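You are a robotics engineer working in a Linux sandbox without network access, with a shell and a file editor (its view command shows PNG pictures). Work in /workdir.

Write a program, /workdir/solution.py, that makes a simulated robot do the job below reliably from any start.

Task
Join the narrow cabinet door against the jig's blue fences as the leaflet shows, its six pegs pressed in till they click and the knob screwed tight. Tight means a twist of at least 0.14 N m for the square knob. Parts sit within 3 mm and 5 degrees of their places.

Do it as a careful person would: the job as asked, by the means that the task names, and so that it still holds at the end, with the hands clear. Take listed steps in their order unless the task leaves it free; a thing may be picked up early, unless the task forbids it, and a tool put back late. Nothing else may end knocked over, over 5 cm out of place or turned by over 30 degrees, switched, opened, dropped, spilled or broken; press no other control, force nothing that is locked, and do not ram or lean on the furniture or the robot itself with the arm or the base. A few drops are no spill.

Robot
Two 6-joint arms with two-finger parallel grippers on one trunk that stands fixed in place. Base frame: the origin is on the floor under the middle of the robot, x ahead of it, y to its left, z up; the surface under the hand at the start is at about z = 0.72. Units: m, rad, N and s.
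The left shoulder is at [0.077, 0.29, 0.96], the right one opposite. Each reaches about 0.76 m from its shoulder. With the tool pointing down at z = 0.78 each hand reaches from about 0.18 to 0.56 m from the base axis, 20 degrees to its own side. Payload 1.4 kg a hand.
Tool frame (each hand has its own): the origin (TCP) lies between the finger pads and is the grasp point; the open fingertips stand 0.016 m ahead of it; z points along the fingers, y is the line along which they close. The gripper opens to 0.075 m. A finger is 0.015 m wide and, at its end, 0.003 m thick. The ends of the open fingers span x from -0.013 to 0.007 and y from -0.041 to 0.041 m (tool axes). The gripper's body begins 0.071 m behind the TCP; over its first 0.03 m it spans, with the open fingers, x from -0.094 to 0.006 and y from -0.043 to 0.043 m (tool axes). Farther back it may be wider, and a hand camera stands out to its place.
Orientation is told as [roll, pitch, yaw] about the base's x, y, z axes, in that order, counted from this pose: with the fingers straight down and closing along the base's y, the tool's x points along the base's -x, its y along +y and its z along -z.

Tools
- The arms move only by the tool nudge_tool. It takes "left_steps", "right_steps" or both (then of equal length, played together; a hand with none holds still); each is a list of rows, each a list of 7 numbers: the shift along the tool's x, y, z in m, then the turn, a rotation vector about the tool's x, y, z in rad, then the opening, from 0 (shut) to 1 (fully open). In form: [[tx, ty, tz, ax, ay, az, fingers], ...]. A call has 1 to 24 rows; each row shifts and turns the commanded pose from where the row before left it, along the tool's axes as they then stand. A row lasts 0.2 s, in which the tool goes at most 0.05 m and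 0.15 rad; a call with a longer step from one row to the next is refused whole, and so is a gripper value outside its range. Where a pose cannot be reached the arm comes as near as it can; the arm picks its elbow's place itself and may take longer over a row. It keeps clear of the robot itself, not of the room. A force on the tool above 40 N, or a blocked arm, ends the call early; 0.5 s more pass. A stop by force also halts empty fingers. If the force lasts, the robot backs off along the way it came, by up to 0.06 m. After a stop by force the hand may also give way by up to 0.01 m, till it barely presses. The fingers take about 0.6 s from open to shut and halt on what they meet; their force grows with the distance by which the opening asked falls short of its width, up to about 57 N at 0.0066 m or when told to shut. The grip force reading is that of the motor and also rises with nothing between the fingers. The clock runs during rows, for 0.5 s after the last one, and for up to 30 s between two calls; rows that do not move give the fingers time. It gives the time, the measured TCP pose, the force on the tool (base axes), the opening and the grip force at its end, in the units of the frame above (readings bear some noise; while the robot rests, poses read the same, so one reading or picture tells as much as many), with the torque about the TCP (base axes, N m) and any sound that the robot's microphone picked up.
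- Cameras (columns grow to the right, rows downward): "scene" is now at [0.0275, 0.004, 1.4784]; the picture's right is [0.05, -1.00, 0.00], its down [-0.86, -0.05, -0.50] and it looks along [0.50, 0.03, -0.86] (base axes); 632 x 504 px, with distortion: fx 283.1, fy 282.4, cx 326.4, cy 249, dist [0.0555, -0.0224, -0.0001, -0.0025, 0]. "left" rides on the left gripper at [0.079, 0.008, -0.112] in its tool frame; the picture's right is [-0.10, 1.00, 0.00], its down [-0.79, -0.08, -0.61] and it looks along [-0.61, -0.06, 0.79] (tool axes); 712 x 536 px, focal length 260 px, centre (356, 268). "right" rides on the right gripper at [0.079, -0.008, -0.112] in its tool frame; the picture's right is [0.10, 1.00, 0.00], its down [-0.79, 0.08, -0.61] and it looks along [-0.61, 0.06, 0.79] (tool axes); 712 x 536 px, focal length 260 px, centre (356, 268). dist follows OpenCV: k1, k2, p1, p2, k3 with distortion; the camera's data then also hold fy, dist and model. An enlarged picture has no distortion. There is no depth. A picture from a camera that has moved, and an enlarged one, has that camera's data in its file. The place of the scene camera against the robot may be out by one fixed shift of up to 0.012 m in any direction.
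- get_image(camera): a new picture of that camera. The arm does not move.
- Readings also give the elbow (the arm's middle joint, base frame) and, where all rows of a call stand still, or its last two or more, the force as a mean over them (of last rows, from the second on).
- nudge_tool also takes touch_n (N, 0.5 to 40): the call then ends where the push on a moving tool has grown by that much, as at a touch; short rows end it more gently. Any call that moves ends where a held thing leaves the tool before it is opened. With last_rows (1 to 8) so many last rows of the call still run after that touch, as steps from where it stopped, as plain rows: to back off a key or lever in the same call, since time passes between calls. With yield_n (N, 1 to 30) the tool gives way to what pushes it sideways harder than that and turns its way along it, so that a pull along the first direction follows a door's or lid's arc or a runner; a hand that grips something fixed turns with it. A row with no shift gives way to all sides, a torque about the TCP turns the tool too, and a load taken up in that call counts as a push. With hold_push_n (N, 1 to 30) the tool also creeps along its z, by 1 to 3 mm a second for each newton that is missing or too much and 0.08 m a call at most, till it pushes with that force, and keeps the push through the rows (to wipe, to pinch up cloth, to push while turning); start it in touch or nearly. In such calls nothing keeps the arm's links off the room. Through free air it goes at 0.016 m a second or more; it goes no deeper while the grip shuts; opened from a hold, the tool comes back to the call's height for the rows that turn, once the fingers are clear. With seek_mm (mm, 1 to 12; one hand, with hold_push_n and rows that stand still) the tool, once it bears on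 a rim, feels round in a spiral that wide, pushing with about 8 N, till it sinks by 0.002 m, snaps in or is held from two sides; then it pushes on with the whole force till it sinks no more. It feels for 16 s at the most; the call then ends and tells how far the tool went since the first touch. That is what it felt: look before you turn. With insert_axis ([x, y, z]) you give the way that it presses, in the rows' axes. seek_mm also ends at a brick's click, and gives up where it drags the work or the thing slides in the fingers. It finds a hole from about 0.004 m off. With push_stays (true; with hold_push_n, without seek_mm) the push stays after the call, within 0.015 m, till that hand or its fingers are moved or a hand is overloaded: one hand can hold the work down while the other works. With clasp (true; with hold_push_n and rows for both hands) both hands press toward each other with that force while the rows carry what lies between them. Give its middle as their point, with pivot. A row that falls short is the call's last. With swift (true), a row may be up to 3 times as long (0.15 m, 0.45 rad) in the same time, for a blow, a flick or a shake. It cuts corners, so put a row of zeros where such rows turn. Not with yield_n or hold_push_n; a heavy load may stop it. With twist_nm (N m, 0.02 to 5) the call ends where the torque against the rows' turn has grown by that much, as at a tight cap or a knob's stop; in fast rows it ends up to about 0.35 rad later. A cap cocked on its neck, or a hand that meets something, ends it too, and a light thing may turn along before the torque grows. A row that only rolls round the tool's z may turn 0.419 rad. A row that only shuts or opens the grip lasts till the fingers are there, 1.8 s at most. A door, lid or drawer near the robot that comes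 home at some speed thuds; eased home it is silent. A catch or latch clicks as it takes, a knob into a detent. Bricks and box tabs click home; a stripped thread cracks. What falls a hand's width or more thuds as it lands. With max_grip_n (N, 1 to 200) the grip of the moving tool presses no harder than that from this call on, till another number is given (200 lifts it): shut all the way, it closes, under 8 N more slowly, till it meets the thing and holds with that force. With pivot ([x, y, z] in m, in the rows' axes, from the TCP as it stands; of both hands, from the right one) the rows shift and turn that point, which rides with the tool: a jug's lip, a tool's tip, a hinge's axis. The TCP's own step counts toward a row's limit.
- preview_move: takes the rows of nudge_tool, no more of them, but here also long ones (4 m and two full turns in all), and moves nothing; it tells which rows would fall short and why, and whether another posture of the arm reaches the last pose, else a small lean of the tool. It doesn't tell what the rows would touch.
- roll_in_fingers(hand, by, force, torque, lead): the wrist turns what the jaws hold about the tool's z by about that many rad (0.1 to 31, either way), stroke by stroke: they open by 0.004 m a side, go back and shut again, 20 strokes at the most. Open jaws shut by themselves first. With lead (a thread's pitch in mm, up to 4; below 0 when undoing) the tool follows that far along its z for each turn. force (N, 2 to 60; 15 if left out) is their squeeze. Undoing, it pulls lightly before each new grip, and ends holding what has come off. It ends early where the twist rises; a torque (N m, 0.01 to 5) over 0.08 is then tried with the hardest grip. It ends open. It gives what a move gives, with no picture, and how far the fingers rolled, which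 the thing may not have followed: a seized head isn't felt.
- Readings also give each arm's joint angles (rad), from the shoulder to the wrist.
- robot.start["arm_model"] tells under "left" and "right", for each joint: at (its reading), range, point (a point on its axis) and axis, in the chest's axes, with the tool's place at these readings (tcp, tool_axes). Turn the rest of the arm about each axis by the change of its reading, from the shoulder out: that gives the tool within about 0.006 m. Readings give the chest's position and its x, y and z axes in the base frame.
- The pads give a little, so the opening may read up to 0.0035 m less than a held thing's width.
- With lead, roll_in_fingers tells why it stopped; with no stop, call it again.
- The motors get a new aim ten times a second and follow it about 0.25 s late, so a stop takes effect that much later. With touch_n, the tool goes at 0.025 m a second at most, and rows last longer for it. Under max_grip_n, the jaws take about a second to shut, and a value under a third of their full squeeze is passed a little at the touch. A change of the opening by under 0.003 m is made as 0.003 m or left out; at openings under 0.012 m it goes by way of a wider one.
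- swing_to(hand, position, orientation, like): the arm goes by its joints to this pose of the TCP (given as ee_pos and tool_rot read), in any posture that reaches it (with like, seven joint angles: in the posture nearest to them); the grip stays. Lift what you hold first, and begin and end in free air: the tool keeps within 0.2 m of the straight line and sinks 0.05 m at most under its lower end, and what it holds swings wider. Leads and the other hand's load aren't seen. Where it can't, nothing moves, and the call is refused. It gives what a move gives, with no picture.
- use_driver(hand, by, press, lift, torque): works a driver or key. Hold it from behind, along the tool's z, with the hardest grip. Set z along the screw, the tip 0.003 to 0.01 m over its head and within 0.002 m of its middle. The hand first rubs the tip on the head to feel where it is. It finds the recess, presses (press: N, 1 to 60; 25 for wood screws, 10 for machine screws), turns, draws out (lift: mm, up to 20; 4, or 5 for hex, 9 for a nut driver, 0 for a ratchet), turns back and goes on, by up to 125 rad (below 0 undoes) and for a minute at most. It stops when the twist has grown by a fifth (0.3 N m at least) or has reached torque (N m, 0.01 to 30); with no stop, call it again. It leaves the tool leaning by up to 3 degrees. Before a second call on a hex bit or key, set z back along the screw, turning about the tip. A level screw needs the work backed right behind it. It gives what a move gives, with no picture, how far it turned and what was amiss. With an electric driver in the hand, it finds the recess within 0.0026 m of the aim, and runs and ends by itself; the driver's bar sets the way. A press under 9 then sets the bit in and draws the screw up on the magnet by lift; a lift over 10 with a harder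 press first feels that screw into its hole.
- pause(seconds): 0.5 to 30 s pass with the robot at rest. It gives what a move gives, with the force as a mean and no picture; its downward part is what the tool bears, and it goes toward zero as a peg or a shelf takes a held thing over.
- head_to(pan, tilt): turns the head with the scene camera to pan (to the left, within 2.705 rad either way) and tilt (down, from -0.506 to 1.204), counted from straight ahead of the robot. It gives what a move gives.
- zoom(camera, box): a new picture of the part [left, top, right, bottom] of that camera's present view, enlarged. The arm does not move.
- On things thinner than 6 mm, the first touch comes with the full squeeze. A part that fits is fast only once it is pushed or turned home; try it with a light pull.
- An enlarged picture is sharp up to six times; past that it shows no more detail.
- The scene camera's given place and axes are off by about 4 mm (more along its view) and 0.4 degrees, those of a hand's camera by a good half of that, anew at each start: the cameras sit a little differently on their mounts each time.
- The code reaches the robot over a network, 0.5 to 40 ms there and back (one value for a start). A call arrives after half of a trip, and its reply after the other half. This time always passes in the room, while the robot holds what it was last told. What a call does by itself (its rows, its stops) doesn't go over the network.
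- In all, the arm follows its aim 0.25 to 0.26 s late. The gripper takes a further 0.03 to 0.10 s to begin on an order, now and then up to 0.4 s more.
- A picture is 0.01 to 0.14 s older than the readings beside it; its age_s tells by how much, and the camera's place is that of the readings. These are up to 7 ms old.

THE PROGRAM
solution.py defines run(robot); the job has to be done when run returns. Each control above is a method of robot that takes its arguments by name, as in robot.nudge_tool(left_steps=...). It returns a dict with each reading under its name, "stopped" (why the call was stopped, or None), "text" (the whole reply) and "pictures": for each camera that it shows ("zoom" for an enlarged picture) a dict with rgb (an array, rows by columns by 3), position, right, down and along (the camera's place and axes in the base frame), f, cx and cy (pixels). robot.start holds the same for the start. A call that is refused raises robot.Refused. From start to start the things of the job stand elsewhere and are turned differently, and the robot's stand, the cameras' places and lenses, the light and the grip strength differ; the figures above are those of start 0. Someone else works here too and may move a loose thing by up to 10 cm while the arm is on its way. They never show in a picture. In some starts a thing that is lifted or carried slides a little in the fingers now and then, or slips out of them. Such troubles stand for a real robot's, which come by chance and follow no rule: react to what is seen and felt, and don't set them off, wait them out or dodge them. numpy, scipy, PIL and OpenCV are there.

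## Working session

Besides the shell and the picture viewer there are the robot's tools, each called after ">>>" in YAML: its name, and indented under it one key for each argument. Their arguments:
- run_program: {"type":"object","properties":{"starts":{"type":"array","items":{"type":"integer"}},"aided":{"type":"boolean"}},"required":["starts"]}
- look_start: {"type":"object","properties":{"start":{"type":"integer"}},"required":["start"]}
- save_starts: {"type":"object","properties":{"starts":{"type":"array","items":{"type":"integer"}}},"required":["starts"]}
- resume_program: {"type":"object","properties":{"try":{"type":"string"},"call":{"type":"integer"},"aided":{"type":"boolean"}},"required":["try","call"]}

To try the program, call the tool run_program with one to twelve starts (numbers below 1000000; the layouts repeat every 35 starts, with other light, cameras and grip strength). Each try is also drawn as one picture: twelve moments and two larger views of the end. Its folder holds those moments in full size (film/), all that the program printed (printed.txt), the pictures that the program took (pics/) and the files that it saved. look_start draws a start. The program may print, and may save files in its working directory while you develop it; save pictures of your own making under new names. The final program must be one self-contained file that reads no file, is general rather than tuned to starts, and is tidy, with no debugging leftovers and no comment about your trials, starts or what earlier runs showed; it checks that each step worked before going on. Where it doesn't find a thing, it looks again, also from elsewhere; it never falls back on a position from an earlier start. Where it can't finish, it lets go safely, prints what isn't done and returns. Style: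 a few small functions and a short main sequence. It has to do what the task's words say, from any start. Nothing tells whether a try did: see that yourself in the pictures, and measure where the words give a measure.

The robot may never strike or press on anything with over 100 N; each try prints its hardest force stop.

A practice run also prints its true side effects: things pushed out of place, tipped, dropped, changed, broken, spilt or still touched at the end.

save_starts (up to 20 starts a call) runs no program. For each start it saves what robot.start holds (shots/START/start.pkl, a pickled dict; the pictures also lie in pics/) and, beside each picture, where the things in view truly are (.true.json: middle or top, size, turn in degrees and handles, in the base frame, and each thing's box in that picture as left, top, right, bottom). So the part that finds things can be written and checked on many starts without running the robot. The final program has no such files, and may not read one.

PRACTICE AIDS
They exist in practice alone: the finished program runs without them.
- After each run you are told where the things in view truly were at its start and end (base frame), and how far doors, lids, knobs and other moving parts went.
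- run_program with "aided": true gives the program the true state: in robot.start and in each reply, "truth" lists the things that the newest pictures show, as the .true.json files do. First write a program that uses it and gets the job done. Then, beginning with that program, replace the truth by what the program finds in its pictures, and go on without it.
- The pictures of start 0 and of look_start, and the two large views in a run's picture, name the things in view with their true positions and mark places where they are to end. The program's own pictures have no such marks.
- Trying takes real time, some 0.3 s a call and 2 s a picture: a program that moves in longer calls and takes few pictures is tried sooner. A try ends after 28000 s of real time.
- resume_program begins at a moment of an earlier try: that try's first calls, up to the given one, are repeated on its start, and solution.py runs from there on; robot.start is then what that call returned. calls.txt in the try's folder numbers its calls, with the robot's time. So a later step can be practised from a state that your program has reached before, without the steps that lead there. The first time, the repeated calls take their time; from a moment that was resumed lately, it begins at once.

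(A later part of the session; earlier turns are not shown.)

```bash
cd /workdir && cat src/50_bench.py
```

```text
# ---------------------------------------------------------------- the bench and what lies on it

PARTS = ["stile", "stile", "rail", "rail", "knob rail", "panel", "panel", "knob", "holder"] + ["peg"] * 6
LOOKOUTS = [(x, y, TABLE) for x in (0.27, 0.45, 0.62) for y in (-0.45, -0.25, -0.05, 0.15, 0.35)]
DOOR_PLAY = sliding(0.002, 0.008)
TIP_SIDES = [(5.5, 16), (-5.2, 15), (-23.2, -6), (-70, -61), (6, -61), (6, -6)]


def finger_points():
    """Points on the edges of the finger on the +y side when shut, with the room that each needs."""
    corners = np.array([(x, np.interp(-z, (-16, 6, 61), (3.2, 6, 26)), z) for x, z in TIP_SIDES])
    shares = [np.linspace(0, 1, n, endpoint=False)[:, None] for n in (4, 8, 6, 1, 6, 8)]
    outer = np.vstack([a + (b - a) * share for a, b, share in zip(corners, np.roll(corners, -1, 0), shares)])
    points = np.vstack([outer, outer * (1, 0, 1)]) / 1000
    return points, np.interp(-points[:, 2], (0, 0.05), (0.0, 0.003))


FINGER_POINTS, FINGER_ROOM = finger_points()
BODY_POINTS = np.array(list(itertools.product((-94, -60, -25, 6), np.linspace(-43, 43, 7), (-71, -101)))) / 1000
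BODY_ROOM = np.interp(BODY_POINTS[:, 0], (-0.094, -0.025), (0.0115, 0.003))
STALK_POINTS = np.array([(79, -9, -114), (79, 9, -114), (60, 0, -119), (40, 0, -124), (20, 0, -129), (-44, 0, -140),
                         (-44, 0, -190)]) / 1000
STALK_ROOM = [0.017, 0.017, 0.01, 0.01, 0.01, 0.045, 0.055]


def hand_points(opening, body_room=BODY_ROOM):
    finger = FINGER_POINTS + (0, opening / 2, 0)
    return (np.vstack([finger, finger * (1, -1, 1), BODY_POINTS, STALK_POINTS]),
            np.r_[FINGER_ROOM, FINGER_ROOM, body_room, STALK_ROOM])


BASE_PLATE = block("base plate", -1, 0.19, -0.45, 0.45, 0.81, 0.92)


def plate_gaps(arm, q):
    """The room between the hand and the robot's own base plate, which the robot judges by its readings."""
    return clearance(arm.chain(q)[0], *hand_points(0.05, BODY_ROOM.clip(max=0.003)), [BASE_PLATE])


class Bench:
    """What is known about the table, the things on it and the arms.

    `focus` is the thing last handled, `play` how freely the closed frame may slide, and `whim` how much chance goes
    into the choice of a way.
    """

    def __init__(self, robot):
        self.robot, self.arms = robot, [Arm(robot, "left"), Arm(robot, "right")]
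        self.loose, self.joined, self.lost, self.mishaps = [], [], [], []
        self.active, self.focus, self.picture, self.play, self.whim = None, None, None, FIXED, 0.0
        for arm in self.arms:
            arm.park()
        for pan, tilt in ((0.0, 1.04), (0.1, 0.98), (-0.1, 1.1)):
            robot.head_to(pan=pan, tilt=tilt)
            self.scene = Picture(robot.get_image(camera="scene")["pictures"]["scene"])
            picture = self.head_picture()
            view = Overview(picture, picture.told, [TRUNK])
            self.jig = view.find_jig()
            if self.jig.match > 0.6:
                break
        else:
            raise Trouble("the jig is not in sight")
        self.leaflet, self.head = view.find_leaflet(self.jig), view.camera
        self.left = view.table_edge(apply(self.jig.pose, (-0.05, 0.05, 0)), (0, 1, 0))[1]
        self.furnish()
        self.find_loose(self.overview(picture, self.head, [TRUNK]))
        self.front = min(apply(thing.pose, thing.shape.skin)[:, 0].min() for thing in self.things)

    def overview(self, picture, camera, cover):
        return Overview(picture, camera, [self.leaflet, *cover], self.left)

    def furnish(self):
        self.furniture = [Thing("leaflet", self.leaflet.pose, LEAFLET_STAND),
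                          block("chest", self.jig.place[0] - 0.14, 2, self.left, 2, 0, TABLE + 0.125)]

    @property
    def things(self):
        """All that stands on the table."""
        held = [arm.held for arm in self.arms]
        return [thing for thing in (self.jig, *self.joined, *self.loose) if thing not in held]

    def head_zoom(self, points):
        pixels = self.scene.pixels(self.scene.told, points)
        middle = (pixels.min(0) + pixels.max(0)) / 2
        half = self.scene.size / 2 * max(1 / 6, ((np.ptp(pixels, axis=0) + 8) / self.scene.size).max())
        return self.robot.zoom(camera="scene", box=np.r_[middle - half, middle + half].tolist())["pictures"]["zoom"]

    def head_picture(self):
        tiles = itertools.product(((0.17, 0.45), (0.45, 0.83)), ((-0.6, -0.19), (-0.19, 0.19), (0.19, 0.6)))
        return mosaic([self.head_zoom(box(*xs, *ys, TABLE, TABLE)) for xs, ys in tiles])

    def missing(self):
        return list((Counter(PARTS) - Counter(thing.kind for thing in self.joined + self.loose)).elements())

    def find_loose(self, view):
        """Looks for the missing things: lying flat anywhere, and fallen near where one of their kind was lost."""
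        found = view.find_parts([kind for kind in self.missing() if kind != "peg"], self.things)
        lost = {thing.kind for thing in self.lost} - {"peg", "holder"}
        self.loose += [thing for thing in found if thing.kind not in lost]
        for kind in (kind for kind in self.missing() if kind in lost):
            rivals = [thing for thing in found
                      if thing.kind == kind and not any(overlap(thing, other) for other in self.things)]
            places = [thing.place for thing in self.lost if thing.kind == kind][-2:]
            self.loose += view.find_fallen(kind, places, rivals, self.things)
        self.loose += view.find_pegs(self.missing().count("peg"), self.things)
        debug("found", self, view)

    def find_door(self, picture):
        """Finds the closed frame as one piece, from its place at the fences outward, and then its front stile alone.

        Loose things that stand on the door have moved with it.
        """
        rail = next(thing for thing in self.joined if thing.kind == "knob rail")
        before, riders = rail.pose, [thing for thing in self.loose if self.stands_on_door(thing)]
        for thing in self.joined:
            thing.pose = thing.home
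        for things, scales in ((self.joined, (2, 8, 20)), ([self.joined[len(SLOTS) - 1]], (1, 4))):
            loose, cover = [(thing, FIXED) for thing in things], self.things_but(*things)
            fits = [Fit([picture], self.head, np.eye(4), FIXED, loose, cover, things, scale * DOOR_PLAY)
                    .search().refine() for scale in scales]
            fits[np.argmax([fit.overall - 0.003 * scale for fit, scale in zip(fits, scales)])].move_group()
        change = flat(*rail.place, wrap(heading(rail.pose) - heading(before), np.pi)) @ pose(-before[:3, 3])
        for thing in riders:
            thing.pose = change @ thing.pose

    def stands_on_door(self, thing):
        gap = clearance(thing.pose[None], thing.shape.skin, 0.0, self.joined)[0]
        return thing.place[2] > DOOR_TOP - 0.008 and gap < 0.006

    def survey(self, by_head=True):
        """Keeps the things that are still where they were, and looks for the others and the last one handled anew."""
        self.use(None)
        view = self.overview(self.head_picture(), self.head, [TRUNK])
        if self.play.size:
            self.find_door(view.picture)
        while 0 < len(self.joined) <= len(SLOTS) and not all(map(view.covers_board, self.joined)):
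            self.loose, self.play = self.loose + [self.joined.pop()], FIXED
        for thing in list(self.loose):
            if thing.kind == "peg" or thing is self.focus or not view.still_there(thing, self.things):
                self.loose.remove(thing)
                self.lost.append(thing)
        if by_head:
            self.find_loose(view)

    def search(self, kind):
        """Looks down with the hands' cameras on one part of the table after the other, till such a thing is found."""
        places = [thing.place for thing in self.lost if thing.kind == kind] or [self.blind_spot(kind)]
        for spot in sorted(LOOKOUTS, key=lambda spot: norm(np.subtract(spot, places[-1]))):
            with contextlib.suppress(Trouble):
                self.look_down_on(spot)
            if any(thing.kind == kind for thing in self.loose):
                return
        raise Trouble(f"no {kind} is in sight")

    @staticmethod
    def blind_spot(kind):
        """Where the head camera misses a thing most easily: a peg far off, a part behind the robot's base plate."""
        return (0.6, -0.3, 0) if kind == "peg" else (0.2, 0, 0)

    def look_down_on(self, spot):
        angles = np.array(list(itertools.product(range(-90, 91, 30), range(-10, 41, 10)))) * DEG
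        tools = np.array([pose(spot, tool_axes(*pair)) @ pose((-0.02, 0, -0.17)) for pair in angles])
        costs = 8 * angles[:, 1] - np.abs(angles[:, 0])
        arm, best = self.easiest(lambda arm: strain(self, arm, tools, 0.075, []) + costs)
        arm.opening = 0.075
        self.travel(arm, tools[best])
        self.look(arm)
        self.find_loose(self.overview(arm.wide_picture(), arm.pose @ arm.mount, gripper_things(arm.pose, arm.width)))

    def easiest(self, costs_for):
        """The arm and the option with the least cost."""
        costs = np.array([costs_for(arm) for arm in self.arms])
        side, best = np.unravel_index(costs.argmin(), costs.shape)
        if costs.min() == np.inf:
            raise Trouble("no hand gets there")
        return self.arms[side], best

    def inspect(self, part, root):
        """Parks the hands and measures a part against the jig in an enlarged picture of the head camera."""
        self.use(None)
        self.focus = part
        picture = Picture(self.head_zoom(apply(self.jig.pose, box(-0.165, 0.02, -0.35, 0.024, 0.012, 0.03))))
        if self.play.size:
            self.find_door(picture)
        else:
            doubt = sliding(0.0005, 0)
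            Fit([picture], self.head, np.eye(4), doubt, [(part, root)], self.things_but(part)).search().keep()
        loose = [(part, root), (self.jig, FIXED)]
        loose += [(thing, self.looseness(thing)) for thing in self.joined if thing is not part]
        fit = Fit([picture], self.head, np.eye(4), spread(0.0005, 0.0005, 0.0005, 0, 0, 0.001), loose,
                  group=self.joined, play=self.play).refine((4, 3, 3, 2))
        debug("inspect", fit, part)
        if fit.matches[0] < 0.5:
            raise Trouble(f"the {part.kind} is not where it should be")
        fit.keep()

    def fasten(self, thing, home):
        """Notes that the thing is now a part of the door."""
        self.loose, self.mishaps, thing.home = [other for other in self.loose if other is not thing], [], home
        self.joined.append(thing)
        for arm in self.arms:
            arm.clicked = False

    def wariness(self, arm, tools):
        """A cost for poses of the hand like those in which this step has gone wrong."""
        scale = 1 / np.array([0.05, 0.05, np.inf, 0.3, 0.3, 0.3])
        return sum(8 * np.exp(-norm(twist_to(T, tools) * scale) ** 2) for other, T in self.mishaps if other is arm)

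    def any(self, kind):
        """A loose thing of this kind."""
        if all(thing.kind != kind for thing in self.loose):
            self.search(kind)
        return next(thing for thing in self.loose if thing.kind == kind)

    def things_but(self, *these):
        return [thing for thing in self.things if thing not in these]

    def obstacles(self, *ignore):
        return self.things_but(*ignore) + self.furniture + [TABLE_TOP]

    def use(self, arm):
        """Only one arm at a time is over the table."""
        if self.active not in (None, arm):
            self.active.park()
        self.active = arm

    def room(self, tools, opening, ignore=()):
        """How far a hand stays from everything at each of these poses."""
        return clearance(tools, *hand_points(opening), self.obstacles(*ignore))

    def gaps(self, tools, arm):
        """The same for this arm's hand as it is, with what it holds."""
        gaps = self.room(tools, max(arm.opening, arm.width))
        if arm.held:
            load = apply(inverse(arm.hold), arm.held.shape.skin)
            gaps = np.minimum(gaps, clearance(tools, load, 0.0, self.obstacles()))
        return gaps

    def heights(self, arm, tools):
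        """The least heights at which the hand passes over everything along these poses, with gentle slopes."""
        lifts = np.arange(0, 0.16, 0.007)
        gaps = self.gaps(shifted(tools, lifts[:, None, None] * UP).reshape(-1, 4, 4), arm).reshape(len(lifts), -1)
        needed = tools[:, 2, 3] + lifts[(gaps >= np.minimum(0.012, gaps.max(0) - 0.001)).argmax(0)]
        legs = twist_to(tools[:-1], tools[1:])
        way = np.r_[0, np.cumsum(norm(legs[:, :2]) + 0.1 * norm(legs[:, 3:]))]
        apart = (np.abs(way - way[:, None]) - 0.02).clip(0)
        return np.maximum(tools[:, 2, 3], np.where(needed > tools[:, 2, 3], needed - 0.6 * apart, 0).max(1))

    def passage(self, arm, target, end, detour):
        """The joints' way to the target, bowed aside by the detour and lifted over everything, and its least gap."""
        here, best = arm.pose, (0.0, None)
        across = np.linspace(arm.q, end, int(max(np.abs(end - arm.q).max(), 8 * norm(detour)) / 0.025) + 2)
        level = shifted(arm.true(across)[0], np.outer(np.sin(np.linspace(0, np.pi, len(across))), detour))
        level[:, 2, 3] = np.maximum(level[:, 2, 3] * (not arm.held), np.linspace(here[2, 3], target[2, 3], len(level)))
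        heights = self.heights(arm, level)
        for lift in (0.0, 0.015, 0.03, 0.05, 0.08, 0.12, 0.18):
            level[:, 2, 3] = np.maximum(heights, min(here[2, 3], target[2, 3]) + lift)
            up, down = arm.solve(straight(here, level[0]), arm.q)[0], arm.solve(straight(level[-1], target), end)[0]
            path = np.vstack([up, arm.solve(level, across, 8)[0], down])
            gaps = np.minimum(self.gaps(arm.true(path)[0], arm), plate_gaps(arm, path) + 0.005)
            gap = gaps[len(up):-len(down)].min()
            legs_free = gaps[:len(up)].min() > min(0, gaps[0]) - 0.002 and gaps[-len(down):].min() > 0
            if legs_free and gap > best[0] and np.abs(np.diff(path, axis=0)).max() < 0.3:
                best = gap, path
            if best[0] > 0.01:
                break
        return best

    def travel(self, arm, target):
        """Lifts the hand just enough to pass over everything, and brings it to the target."""
        self.use(arm)
        if not arm.held and arm.width > arm.opening + 0.02:
            arm.grip(arm.opening)
        (end, miss), best = arm.solve(target), (0.0, None)
        if miss > 0.003:
            raise Trouble("the place is out of reach")
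        for x, y in ((0, 0), (-0.08, 0), (-0.04, -0.08), (-0.04, 0.08), (0.06, 0)):
            best = max(best, self.passage(arm, target, end, np.array([x, y, 0])), key=lambda way: way[0])
            if best[0] > 0.006:
                break
        if best[0] < 0.001:
            raise Trouble("there is no free way")
        if not arm.follow(best[1], 0.4 if arm.held else 0.9):
            raise Trouble("the hand was stopped on its way")

    def look(self, arm, focus=None, root=FIXED, close=None):
        """Fits the things in the hand's picture, and in one enlarged around the close points; the arm learns from it.

        Tells how well the focus matched.
        """
        self.picture = arm.picture()
        pictures = [self.picture] + ([] if close is None else [arm.picture(close, 0.012)])
        tool, loose = arm.pose, [(focus, root)] if focus else []
        for thing in self.things:
            pixels = self.picture.pixels(tool @ arm.mount, apply(thing.pose, thing.shape.points))
            size = thing.shape.radius * self.picture.f / norm(thing.place - tool[:3, 3])
            if thing is not focus and self.picture.within(pixels).mean() > 0.05 and size > 20:
                loose.append((thing, FIXED))
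        if not loose:
            return 0.0
        cover = [self.leaflet, *gripper_things(tool, arm.width)]
        if arm.held:
            arm.held.pose = tool @ inverse(arm.hold)
            cover.append(arm.held)
        rough = Fit(pictures, tool, arm.mount, arm.doubt(arm.q), loose, cover, self.joined, self.play).search()
        loose = [(thing, root if thing in (focus, self.jig) else self.looseness(thing)) for thing, root in loose]
        fit = Fit(pictures, tool, arm.mount, arm.doubt(arm.q), loose, cover, self.joined, self.play)
        fit.guess[:len(rough.guess)] = rough.guess
        fit.refine()
        debug("look", fit, arm, focus)
        if fit.overall < 0.45:
            return 0.0
        arm.learn(arm.q, fit)
        fit.move_group()
        if focus and fit.matches[0] > 0.45:
            focus.pose = fit.poses()[1]
        return fit.matches[0] if focus else fit.overall

    def looseness(self, thing):
        shift = 0.0005 if thing in self.joined else 0.001
        return sliding(shift, min(0.03, 0.6 * shift / thing.shape.radius))

    def calibrate(self, arm):
        """A few looks at the jig from different sides teach the arm its errors."""
        middle = apply(self.jig.pose, (-0.11, -0.165 + 0.04 * arm.sign, 0))
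        ahead = np.arctan2(*(middle - arm.pivots[0])[1::-1])
        views = [((-0.05, 0, 0.17), 0, 12), ((-0.02, 0.05, 0.11), -0.7, 25), ((-0.05, -0.05, 0.1), 0.7, 15),
                 ((-0.03, 0, 0.08), 0, 30)]
        mounted, good = False, 0
        for offset, yaw, tilt in views * 2:
            tilts = tilt + np.arange(-20, 31, 5)
            targets = np.array([pose(middle + offset, tool_axes(ahead + yaw, angle * DEG)) for angle in tilts])
            costs = strain(self, arm, targets, 0.075, []) + 0.04 * np.abs(tilts - tilt)
            with contextlib.suppress(Trouble):
                self.travel(arm, targets[costs.argmin()])
                mounted = mounted or arm.find_mount()
                good += self.look(arm) > 0.6
            if mounted and good == len(views):
                return
        raise Trouble(f"the {arm.side} camera does not match what it sees")
```

```bash
cd /workdir && cat src/60_carry.py
```

```text
# ---------------------------------------------------------------- picking up and putting down

HOVER = 0.035
SQUEEZE = 35
RESTS = {"peg": [on_side(0.007)], "knob": [np.eye(4), on_side(0.015)]}
TILTS = np.r_[-40, -37, -33, -28, -20:41:10, 45, 50, 54] * DEG
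Grip = namedtuple("Grip", "hold width opening cost square")


@functools.cache
def pinch(tilt, depth):
    """A point of the pad near its tip and this high above its lowest corner, from the tool's origin."""
    axes = tool_axes(0, tilt)
    corners = np.array([(x, 0, z) for x, z in TIP_SIDES]) @ axes.T / 1000
    level = corners[:, 2].min() + depth
    back, front = sorted((a + (b - a) * (level - a[2]) / (b[2] - a[2]) for a, b in zip(corners, np.roll(corners, 1, 0))
                          if (a[2] < level) != (b[2] < level)), key=lambda end: end @ axes[:, 2])
    return front + (back - front) * min(0.5, 0.007 / norm(back - front))


def hand_at(point, across, tilt, depth):
    """The hand with its pads at the point, closing along the line across, and tilted about that line."""
    ahead = np.cross(across, UP) / norm(across[:2])
    axes = np.c_[ahead, across, np.cross(ahead, across)]
    return pose(point - axes @ pinch(tilt, depth), axes @ tool_axes(0, tilt))


def level_line(yaw):
    return np.array([np.cos(yaw), np.sin(yaw), 0])


def on_head(thing):
    return thing.kind == "peg" and thing.pose[2, 2] < -0.93


def lies_on_door(peg):
    return peg.place[2] > DOOR_TOP - 0.003 and abs(peg.pose[2, 2]) <= 0.93


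def peg_spots(peg):
    """Where the fingers may meet a peg: point, the line along which they close, its width, the pads' depth, a cost.

    Standing pegs are taken first, while holes within the same arm's reach are left.
    """
    upright = peg.pose[2, 2]
    if abs(upright) > 0.93:
        return [(peg.place + 0.001 * UP, level_line(k * 15 * DEG), 0.014, 0.004, -4 * upright) for k in range(24)]
    lines = [level_line(np.arctan2(peg.pose[0, 2], -peg.pose[1, 2]) + k * 15 * DEG) for k in range(24)]
    spots = [(apply(peg.pose, (0, 0, 0.0036)), lines[k], 0.014, 0.0056, 0) for k in (0, 12)]
    if abs(upright) < 0.25:
        skewed = [k for k in range(24) if 0 < abs(wrap(k, 12)) < 5]
        spots += [(apply(peg.pose, (0, 0, -0.006)), lines[k], 0.022, 0.0056, 12) for k in (6, 18)]
        spots += [(peg.place, lines[k], 0.018, 0.0056, 14 + wrap(k, 12) ** 2) for k in skewed]
    if lies_on_door(peg):
        depths = (0.0045, 0.003, 0.0015, 0.0005)
        spots += [(peg.place, lines[k], 0.014, depth, 22 - 2500 * depth) for k in (0, 12) for depth in depths]
    return spots


def part_spots(part):
    """The same for the other things; one that does not lie flat may also be taken with less of the pads."""
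    spots = {"stile": [((0, y, 0.01), 0, 0.042, 0.007, abs(y) * 40) for y in (0, -0.025, 0.025, -0.06, 0.06)],
             "panel": [((0, y, 0.01), 0, 0.058, 0.0075, abs(y) * 30) for y in (0, -0.02, 0.02)],
             "rail": [((0, 0, 0.01), 90, 0.04, 0.007, 0), ((0, 0, 0.0165), 0, 0.046, 0.003, 7)],
             "knob": [((0, 0, 0.021), yaw, 0.03, 0.007, 0) for yaw in (0, 90)]}[part.kind.split()[-1]]
    skews = (0,) if part.kind in ("stile", "panel") else (0, -15, 15, -30, 30)
    return [(apply(part.pose, point), part.pose[:3, :3] @ level_line((yaw + flip + skew) * DEG),
             width + abs(skew) / 2000, depth - less, cost + (skew != 0) * 15 + abs(skew) / 5 + 1000 * less)
            for point, yaw, width, depth, cost in spots for flip in (0, 180) for skew in skews
            for less in ((0,) if lies_flat(part.pose) or depth < 0.005 else (0, 0.004))]


def grips_of(thing):
    """All grips of the thing. Those that close square on it give a hold that is known well enough for joining it."""
    back, (spots, play) = inverse(thing.pose), (peg_spots, 0.007) if thing.kind == "peg" else (part_spots, 0.011)
    tilts = TILTS[np.abs(TILTS - 0.1) > 0.4] if on_head(thing) else TILTS
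    wary = 6 if thing.kind != "peg" else 30 * lies_on_door(thing)
    return [Grip(back @ hand_at(point, across, tilt, depth), width, width + play,
                 cost + (tilt - 0.3) ** 2 / 2 + wary * max(0, abs(tilt) - 0.6), cost < 10)
            for point, across, width, depth, cost in spots(thing) if abs(across[2]) < 0.7 for tilt in tilts]


def strain(bench, arm, tools, opening, ignore):
    """A cost for having the hand at each of these poses: endless out of reach or in collision."""
    costs = np.full(len(tools), np.inf)
    wrists = apply(tools, [(-0.044, 0, -0.19)])[:, 0]
    some = np.flatnonzero((norm(wrists - arm.pivots[0]) < 0.64) & (tools[:, 2, 2] < -0.4) & (tools[:, 2, 0] < 0.67))
    if len(some):
        q, miss = arm.solve(tools[some])
        some, q = some[miss < 3e-4], q[miss < 3e-4]
    if len(some):
        above, miss = arm.solve(shifted(tools[some], (HOVER + 0.01) * UP), q, 6)
        some, q, above = some[miss < 3e-4], q[miss < 3e-4], above[miss < 3e-4]
    if len(some):
        slack = np.minimum(q - arm.limits[0], arm.limits[1] - q)
        wide = [clearance(shifted(tools[some], lift * UP), *hand_points(opening), bench.furniture) - 0.003
                for lift in (0, HOVER + 0.01)]
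        wide += [plate_gaps(arm, q), plate_gaps(arm, above)]
        gaps = np.minimum(bench.room(tools[some], opening, ignore), np.min(wide, 0) / 6)
        costs[some] = np.where(gaps > 0, 4 * np.exp(-slack / 0.12).sum(1) + 12 * np.exp(-gaps.clip(0) / 0.001), np.inf)
    return costs


def strains(bench, arm, thing, grips, places):
    """The strain of each grip (rows) with the thing at each place (columns)."""
    costs = np.full((len(grips), len(places)), np.inf)
    for opening in {grip.opening for grip in grips}:
        rows = [k for k, grip in enumerate(grips) if grip.opening == opening]
        tools = places[None] @ np.array([grips[k].hold for k in rows])[:, None]
        costs[rows] = strain(bench, arm, tools.reshape(-1, 4, 4), opening, [thing]).reshape(len(rows), -1)
        costs[rows] += bench.wariness(arm, tools)
    return costs


def squared(kind, hold):
    """The hold once the shut fingers have turned the thing square to them; a peg's is then told from above."""
    across = np.arctan2(hold[1, 1], hold[0, 1])
    if kind != "peg":
        return flat(0, 0, 0, -wrap(across, np.pi / 2)) @ hold
    hold = flat(0, 0, 0, np.pi / 2 - across) @ hold
    return hold if hold[0, 2] < 0 else flat(0, 0, 0, np.pi) @ hold


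def leaning(kind, hold):
    """A peg that this hold can't lay flat is let go leaning, and topples: that pose, told from the lying one."""
    if kind != "peg":
        return np.eye(4)
    leans = pose(axes=turn(np.outer((0, 15, -15, 30, -28, 45, 55), (0, DEG, 0))))
    tools = on_side(0.0) @ leans @ hold
    lean = leans[((tools[:, 2, 2] < -0.55) & (tools[:, 2, 0] < 0.65)).argmax()]
    return shifted(lean, (-0.007 - apply(lean, SHAPES["peg"].skin)[:, 0].min(), 0, 0))


class Route:
    """Ways to bring a thing of some kind to one of the goals, if need be by putting it down and taking it anew."""

    def __init__(self, bench, kind, goals, goal_costs=0.0):
        self.bench, self.kind, self.goals = bench, kind, np.array(goals)
        self.goal_costs = goal_costs + bench.whim * RANDOM.random(len(goals))

    def to_goals(self, arm, thing, grips):
        costs = np.full((len(grips), len(self.goals)), np.inf)
        square = [k for k, grip in enumerate(grips) if grip.square]
        costs[square] = strains(self.bench, arm, thing, [grips[k] for k in square], self.goals)
        others = [other for other in self.bench.loose if other is not thing and other.kind != "holder"]
        return costs + np.where(clearance(self.goals, thing.shape.skin, 0.0, others) > 0, self.goal_costs, np.inf)

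    def stops(self, thing):
        """Free places on the table and on the jig's board, and for each what it costs to go on from there."""
        options = [self.stops_at(thing, rest) for rest in RESTS.get(self.kind, [np.eye(4)])]
        return [np.concatenate(column) for column in zip(*options)]

    def stops_at(self, thing, rest):
        bench = self.bench
        spots = [(x, y, TABLE) for x in np.arange(max(bench.front + 0.02, 0.25), bench.jig.place[0] - 0.03, 0.04)
                 for y in np.arange(-0.2, min(0.21, bench.left - 0.08), 0.05)]
        places = np.array([flat(*spot, yaw) @ rest for spot in spots for yaw in np.arange(12) * 30 * DEG])
        places = places[clearance(places, thing.shape.skin, 0.0, bench.things_but(thing) + bench.furniture) > 0.018]
        if self.kind not in ("peg", "stile"):
            more = np.array([bench.jig.pose @ flat(-0.115, y, BOARD - TABLE, yaw) @ rest
                             for y in np.arange(-0.32, -0.07, 0.04) for yaw in np.arange(12) * 30 * DEG])
            gaps = clearance(more, thing.shape.skin, 0.0, bench.things_but(thing, bench.jig))
            places = np.vstack([places, more[gaps > 0.012]])
        if not len(places):
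            raise Trouble("there is no room to put anything down")
        grips, onward = grips_of(Thing(self.kind, flat(0, 0, TABLE) @ rest)), np.full(len(places), np.inf)
        for arm in bench.arms:
            costs = self.to_goals(arm, thing, grips).min(1) + [grip.cost for grip in grips]
            best = [k for k in np.argsort(costs)[:8] if costs[k] < np.inf]
            if best:
                there = strains(bench, arm, thing, [grips[k] for k in best], places) + costs[best, None]
                onward = np.minimum(onward, there.min(0))
        return places, np.minimum(onward, 100 + 50 * norm(places[:, :2, 3] - (0.33, 0)))

    def first_grip(self):
        """The arm, thing and grip that begin the easiest way."""
        options = []
        for thing, arm in itertools.product(self.bench.loose, self.bench.arms):
            if thing.kind == self.kind:
                grips = grips_of(thing)
                costs = strains(self.bench, arm, thing, grips, thing.pose[None])[:, 0] + [grip.cost for grip in grips]
                costs += self.bench.whim * RANDOM.random(len(costs))
                best = [k for k in np.argsort(costs)[:40] if costs[k] < np.inf]
                grips = [self.as_held(grips[k]) for k in best], [grips[k] for k in best]
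                if best:
                    options.append((arm, thing, *grips, costs[best], self.to_goals(arm, thing, grips[0]).min(1)))
        if not options:
            return None
        if min((costs + onward).min() for *_, costs, onward in options) > 18:
            places, onward = self.stops(options[0][1])
            places, onward = places[np.argsort(onward)[:120]], np.sort(onward)[:120]
            for arm, thing, held, _, _, direct in options:
                laid = [grip._replace(hold=leaning(self.kind, grip.hold) @ grip.hold) for grip in held[:12]]
                by_stop = (strains(self.bench, arm, thing, laid, places) + onward).min(1) + 10
                direct[:12] = np.minimum(direct[:12], by_stop)
        arm, thing, _, grips, costs, onward = min(options, key=lambda o: (o[4] + o[5].clip(max=999)).min())
        debug("plan", self.kind, arm.side, (costs + onward.clip(max=999)).min(), costs[(costs + onward.clip(max=999)).argmin()])
        return arm, thing, grips[(costs + onward.clip(max=999)).argmin()]

    def as_held(self, grip):
        if self.kind == "peg" and not grip.square:
            return grip
        return grip._replace(hold=squared(self.kind, grip.hold), square=True)

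    def fetch(self):
        """Gives the arm that then holds such a thing, and the goal that it reaches best."""
        for _ in range(10):
            thing = self.bench.any(self.kind)
            first = self.first_grip()
            if first is None:
                draw_out(self.bench, thing)
            if first is None or not pick(self.bench, *first):
                continue
            arm, thing, grip = first
            held = [self.as_held(grip)._replace(hold=arm.hold)]
            costs = self.to_goals(arm, thing, held)[0]
            if costs.min() < 18:
                return arm, self.goals[costs.argmin()]
            places, onward = self.stops(thing)
            places = places @ leaning(self.kind, arm.hold)
            onward = onward + strains(self.bench, arm, thing, held, shifted(places, 0.002 * UP))[0]
            if costs.min() < onward.min() + 10:
                return arm, self.goals[costs.argmin()]
            put_down(self.bench, arm, places[onward.argmin()] if onward.min() < np.inf else arm.origin)
        raise Trouble(f"the {self.kind} could not be brought into reach")


def fingertip_at(point, axes, past):
    """The hand with the lowest edge of its shut fingers at the point; one that lies over reaches past it."""
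    spots = np.vstack([FINGER_POINTS, FINGER_POINTS * (1, -1, 1)]) @ axes.T
    return pose(point - spots[spots[:, 2] < spots[:, 2].min() + 0.0003].mean(0) + past * axes[:, 2] * (1, 1, 0), axes)


def fingertip_along(bench, thing, point, way):
    """The arm and its easiest poses for drawing a fingertip from the point along the way, perhaps straightening up."""
    angles = np.array([(yaw, tilt, roll, rise) for yaw in range(-90, 91, 15) for tilt in np.arange(-37.5, 61, 7.5)
                       for roll, rise in [(0, 21), (0, -14), *((roll, 0) for roll in range(-90, 91, 30))]]) * DEG
    past = 0.006 * (thing.kind == "peg" and not on_head(thing))
    tools = np.array([[fingertip_at(point + share * way, tool_axes(yaw, tilt + share * rise, roll), past)
                       for share in (0, 0.5, 1)] for yaw, tilt, roll, rise in angles])

    def costs_for(arm):
        costs = strain(bench, arm, tools[:, 0], 0.0, [])
        some = costs < np.inf
        costs[some] += strain(bench, arm, tools[some, 1:].reshape(-1, 4, 4), 0.0, [thing]).reshape(-1, 2).sum(1)
        costs = costs / 3 + np.abs(angles) @ (0, 2, 2, 8) + 2 * (arm is not bench.active)
        return costs + bench.wariness(arm, tools[:, 0])

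    arm, best = bench.easiest(costs_for)
    return arm, tools[best]


def ways_out(bench, thing):
    """Shifts that would bring the thing to where a grip reaches it; the best first."""
    radii, toll = ((0.012, 0.03, 0.05, 0.07, 0.09), 150) if thing.kind == "peg" else ((0.03, 0.05, 0.07, 0.09), 20)
    ways = np.vstack([ring(radius, 0, corners=12)[1:] for radius in radii])
    starts = np.array([flat(*thing.place, np.arctan2(y, x)) @ on_side(0.002) if on_head(thing) else thing.pose
                       for x, y, _ in ways])
    others, room = bench.things_but(thing) + bench.furniture, (0.25 * norm(ways)).clip(max=0.01)
    free = np.all([clearance(shifted(starts, share * ways), thing.shape.skin, 0.0, others) > share * room
                   for share in (0.3, 0.6, 1)], 0)
    grips = [grip for grip in grips_of(Thing(thing.kind, starts[0])) if grip.cost < 17]
    costs = np.min([strains(bench, arm, thing, grips, shifted(starts, ways)) for arm in bench.arms], 0)
    costs = (costs + [[grip.cost / 2] for grip in grips]).min(0)
    costs = np.where(free, costs + toll * norm(ways) + bench.whim * RANDOM.random(len(ways)), np.inf)
    return [ways[k] for k in np.argsort(costs)[:4] if costs[k] < np.inf]


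def touch_beside(thing, way, gap, depth):
    """Where a fingertip starts that pushes the thing this way at this depth below its top, and the fingertip's way."""
    along = way / norm(way)
    line = top_of(thing) - depth * UP - np.outer(np.arange(0, 0.2, 0.001), along)
    edge = line[(thing.shape.distance(apply(inverse(thing.pose), line)) > 0).argmax()]
    return edge - gap * along, way + gap * along


def touch_above(thing, way, ahead):
    """The same for a fingertip that drags the thing by its top."""
    return top_of(thing) + 0.003 * UP + ahead * way / norm(way), way


def top_of(thing):
    stud = 0.012 * (thing.kind == "knob rail")
    return np.r_[thing.place[:2], apply(thing.pose, thing.shape.skin)[:, 2].max() - stud]


def touches(thing, ways):
    """How a fingertip may move the thing: where it starts, its way, and how hard it presses down; the surest first.

    It topples a peg that is on its head, rolls a lying one, and pushes a part from behind or drags it by its top.
    """
    if on_head(thing):
        return [(*touch_beside(thing, 0.016 * way / norm(way), 0.012, 0.005), 0) for way in ways]
    if thing.kind == "peg":
        return [(*touch_above(thing, 0.014 * way / norm(way), -0.003), 4) for way in ways]
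    if thing.kind == "knob":
        return [(*touch_above(thing, way, -0.006), 9) for way in ways]
    return ([(*touch_beside(thing, way, gap, 0.01), 0) for gap in (0.005, 0.012) for way in ways]
            + [(*touch_above(thing, way, ahead), 9) for ahead in (-0.012, 0.012) for way in ways])


def draw_out(bench, thing):
    """Moves a thing that no grip reaches with a fingertip, and looks where it has got to."""
    for point, way, push in touches(thing, ways_out(bench, thing)):
        with contextlib.suppress(Trouble):
            arm, tools = fingertip_along(bench, thing, point, way)
            break
    else:
        raise Trouble(f"the {thing.kind} can't be taken")
    planned, arm.opening, bench.focus = thing.pose, 0.0, thing
    bench.travel(arm, in_sight(bench, arm, thing, shifted(tools[0], HOVER * UP)))
    find_again(bench, arm, thing)
    if norm(thing.place - planned[:3, 3]) > 0.008 or abs(thing.pose[2, 2] - planned[2, 2]) > 0.5:
        return
    lower(arm, shifted(tools[0], thing.place - planned[:3, 3]), force=4, tolerance=0.0007, beyond=0.008 * (push > 0))
    tools = shifted(tools, -arm.miss(tools[0]))
    if push:
        arm.drag(tools[1:], push)
    else:
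        arm.move(*tools[1:], pace=0.15, touch_n=12)
    debug("drawn", arm.side, thing.kind, push, way * 1000, round(np.arccos(-tools[0][2, 2]) / DEG), arm.miss(tools[-1]) * 1000, arm.force)
    thing.pose = shifted(thing.pose, (way - arm.miss(tools[-1])) * (0.6, 0.6, 0))
    arm.rise(HOVER)
    if thing.kind == "peg":
        find_again(bench, arm, thing)
    else:
        bench.survey()


def lower(arm, target, point=(0, 0, 0), force=8, tolerance=0.001, beyond=0.0):
    """Straight down till a point that rides on the tool is where the target has it; the last of the way slowly."""
    if not arm.move(shifted(target, 0.007 * UP), pace=0.3, touch_n=16):
        raise Trouble("the hand met something on its way down")
    arm.creep(apply(target, point) - beyond * UP, point, force, tolerance)


def pick(bench, arm, thing, grip):
    """Takes the thing and lifts it; tells False if a close look shows that it lies otherwise than planned."""
    planned = hover(bench, arm, thing, grip)
    find_again(bench, arm, thing)
    change = twist_to(planned, thing.pose @ grip.hold)
    if norm(change[:3]) > 0.008 or norm(change[3:]) > 0.25:
        return False
    close_on(bench, arm, thing, grip)
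    arm.origin = arm.pose @ inverse(arm.hold)
    arm.rise(0.018)
    check_hold(arm)
    return True


def hover(bench, arm, thing, grip):
    """Brings the open hand over the grip, high enough for its camera to see the thing."""
    arm.opening, bench.focus = min(0.075, grip.opening + 0.016 * (thing.kind == "peg")), thing
    bench.travel(arm, in_sight(bench, arm, thing, shifted(thing.pose @ grip.hold, (HOVER + 0.01) * UP)))
    return thing.pose @ grip.hold


def in_sight(bench, arm, thing, tool):
    """The tool's pose, raised if need be till nothing is between its camera and the thing."""
    eye, middle = (tool @ arm.mount)[:3, 3], thing.place + (0.001 if thing.kind == "peg" else 0.015) * UP
    for lift in np.arange(0, 0.1, 0.015):
        if not hidden(middle[None], eye + lift * UP, bench.things_but(thing))[0]:
            return shifted(tool, lift * UP)
    return tool


def close_on(bench, arm, thing, grip):
    """Lowers the open fingers round the thing and shuts them."""
    target = thing.pose @ grip.hold
    gaps = [bench.room(target[None], grip.opening + extra, [thing])[0] for extra in (0, 0.005, 0.01)]
    arm.opening = min(0.075, grip.opening + 0.005 * (np.array(gaps[1:]) > min(gaps[0], 0.002) - 1e-4).sum())
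    arm.move(shifted(target, 0.025 * (UP - target[2, 1] * target[:3, 1])))
    if thing.kind == "peg":
        lower(arm, shifted(target, 0.008 * UP))
        lying = abs(thing.pose[2, 2]) < 0.93
        bench.look(arm, thing, sliding(0.001, 0.05 * lying), apply(thing.pose, thing.shape.points))
        target = thing.pose @ grip.hold
        arm.creep(target[:3, 3], force=4.5)
    else:
        lower(arm, target)
    debug("grasp", arm, thing, target)
    if norm(arm.miss(target)) > 0.004:
        raise Trouble(f"the fingers don't get round the {thing.kind}")
    if arm.force[2] > 4.5:
        arm.ease()
    if not grip.square:
        arm.grip(0.0, max_grip_n=5)
    arm.grip(0.0, max_grip_n=SQUEEZE)
    arm.held, arm.hold, arm.origin = thing, inverse(thing.pose) @ arm.pose, None
    if thing.kind != "peg" or grip.square:
        arm.hold = squared(thing.kind, arm.hold)
    if thing.kind != "peg":
        thing.pose = arm.pose @ inverse(arm.hold)
    arm.hold = arm.hold @ pose((0, inverse(arm.hold)[1, 3] - inverse(grip.hold)[1, 3], 0))


def find_again(bench, arm, thing, doubt=0.003):
    """Makes the thing's pose exact with the hand's camera."""
    if thing.kind == "peg":
        return find_peg_again(bench, arm, thing)
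    root = sliding(doubt, 0.8 * doubt / thing.shape.radius) if lies_flat(thing.pose) else tumbling(thing, 0.7 * doubt)
    if bench.look(arm, thing, root) < 0.5:
        raise Trouble(f"the {thing.kind} is not where it was")


def find_peg_again(bench, arm, peg):
    bench.look(arm)
    view = Overview(bench.picture, arm.pose @ arm.mount, gripper_things(arm.pose, arm.width))
    seen = view.peg_near(peg.pose, [thing for thing in bench.things if thing is not peg])
    debug("peg", view, peg, seen)
    if seen.match < 0.5:
        return find_outline(bench, arm, peg)
    if seen.pose[2, 2] * peg.pose[2, 2] > 0.93:
        seen.pose = pose(seen.place, peg.pose[:3, :3])
    peg.pose = seen.pose


def find_outline(bench, arm, peg):
    """Against the light a peg has no colour, but its outline shows."""
    close = peg.place + ring(0.02, 0)
    if bench.look(arm, peg, sliding(0.003, 0.25 * (abs(peg.pose[2, 2]) < 0.93)), close) < 0.65:
        raise Trouble("the peg is not where it was")


def check_hold(arm):
    """Sees how the thing sits in the fingers, and whether it has slid down. A peg is too small to show its distance."""
    if arm.width < 0.003:
        arm.lose()
    thing = Thing(arm.held.kind, inverse(arm.hold))
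    picture = arm.picture(apply(arm.pose @ thing.pose, thing.shape.points), 0.008)
    fingers, down = gripper_things(np.eye(4), arm.width), np.r_[-arm.pose[2, :3], 0, 0, 0]
    loose = min(0.03, 0.001 / thing.shape.radius)
    root = spread(0.001, 0.0005, 0.001, 0.4 * loose, max(0.025, loose), max(0.015, 0.5 * loose))
    if thing.kind == "peg":
        sight = (thing.place - arm.mount[:3, 3]) / norm(thing.place - arm.mount[:3, 3])
        root[:3] -= 0.9 * np.outer(sight, sight @ root[:3])
    scales = np.array([1, 2, 2, 3, 3, 4, 6])
    fits = [Fit([picture], np.eye(4), arm.mount, FIXED, [(thing, np.c_[root * scale, down * 0.001 * (scale - 1)])],
                fingers).search().refine() for scale in scales]
    unlikely = 0.01 * scales + (0.12 if thing.kind == "peg" else 0.03) * (scales > 1)
    fit = fits[np.argmax([fit.matches[0] for fit in fits] - unlikely)]
    debug("hold", fit, arm, thing)
    if fit.matches[0] > 0.55:
        arm.hold = inverse(fit.poses()[1])


def put_down(bench, arm, goal):
    thing = arm.held
    bench.travel(arm, shifted(goal @ arm.hold, (HOVER - 0.01) * UP))
    check_hold(arm)
    bench.look(arm)
    target, middle = goal @ arm.hold, inverse(arm.hold)[:3, 3]
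    lower(arm, target, middle, 3, beyond=0.005)
    debug("put", arm, thing, goal)
    thing.pose = shifted(goal, -arm.miss(target, middle) * (1, 1, 0))
    let_go(arm)


def let_go(arm):
    arm.grip(arm.width + 0.008)
    arm.held = arm.origin = None
    arm.rise(HOVER)
```

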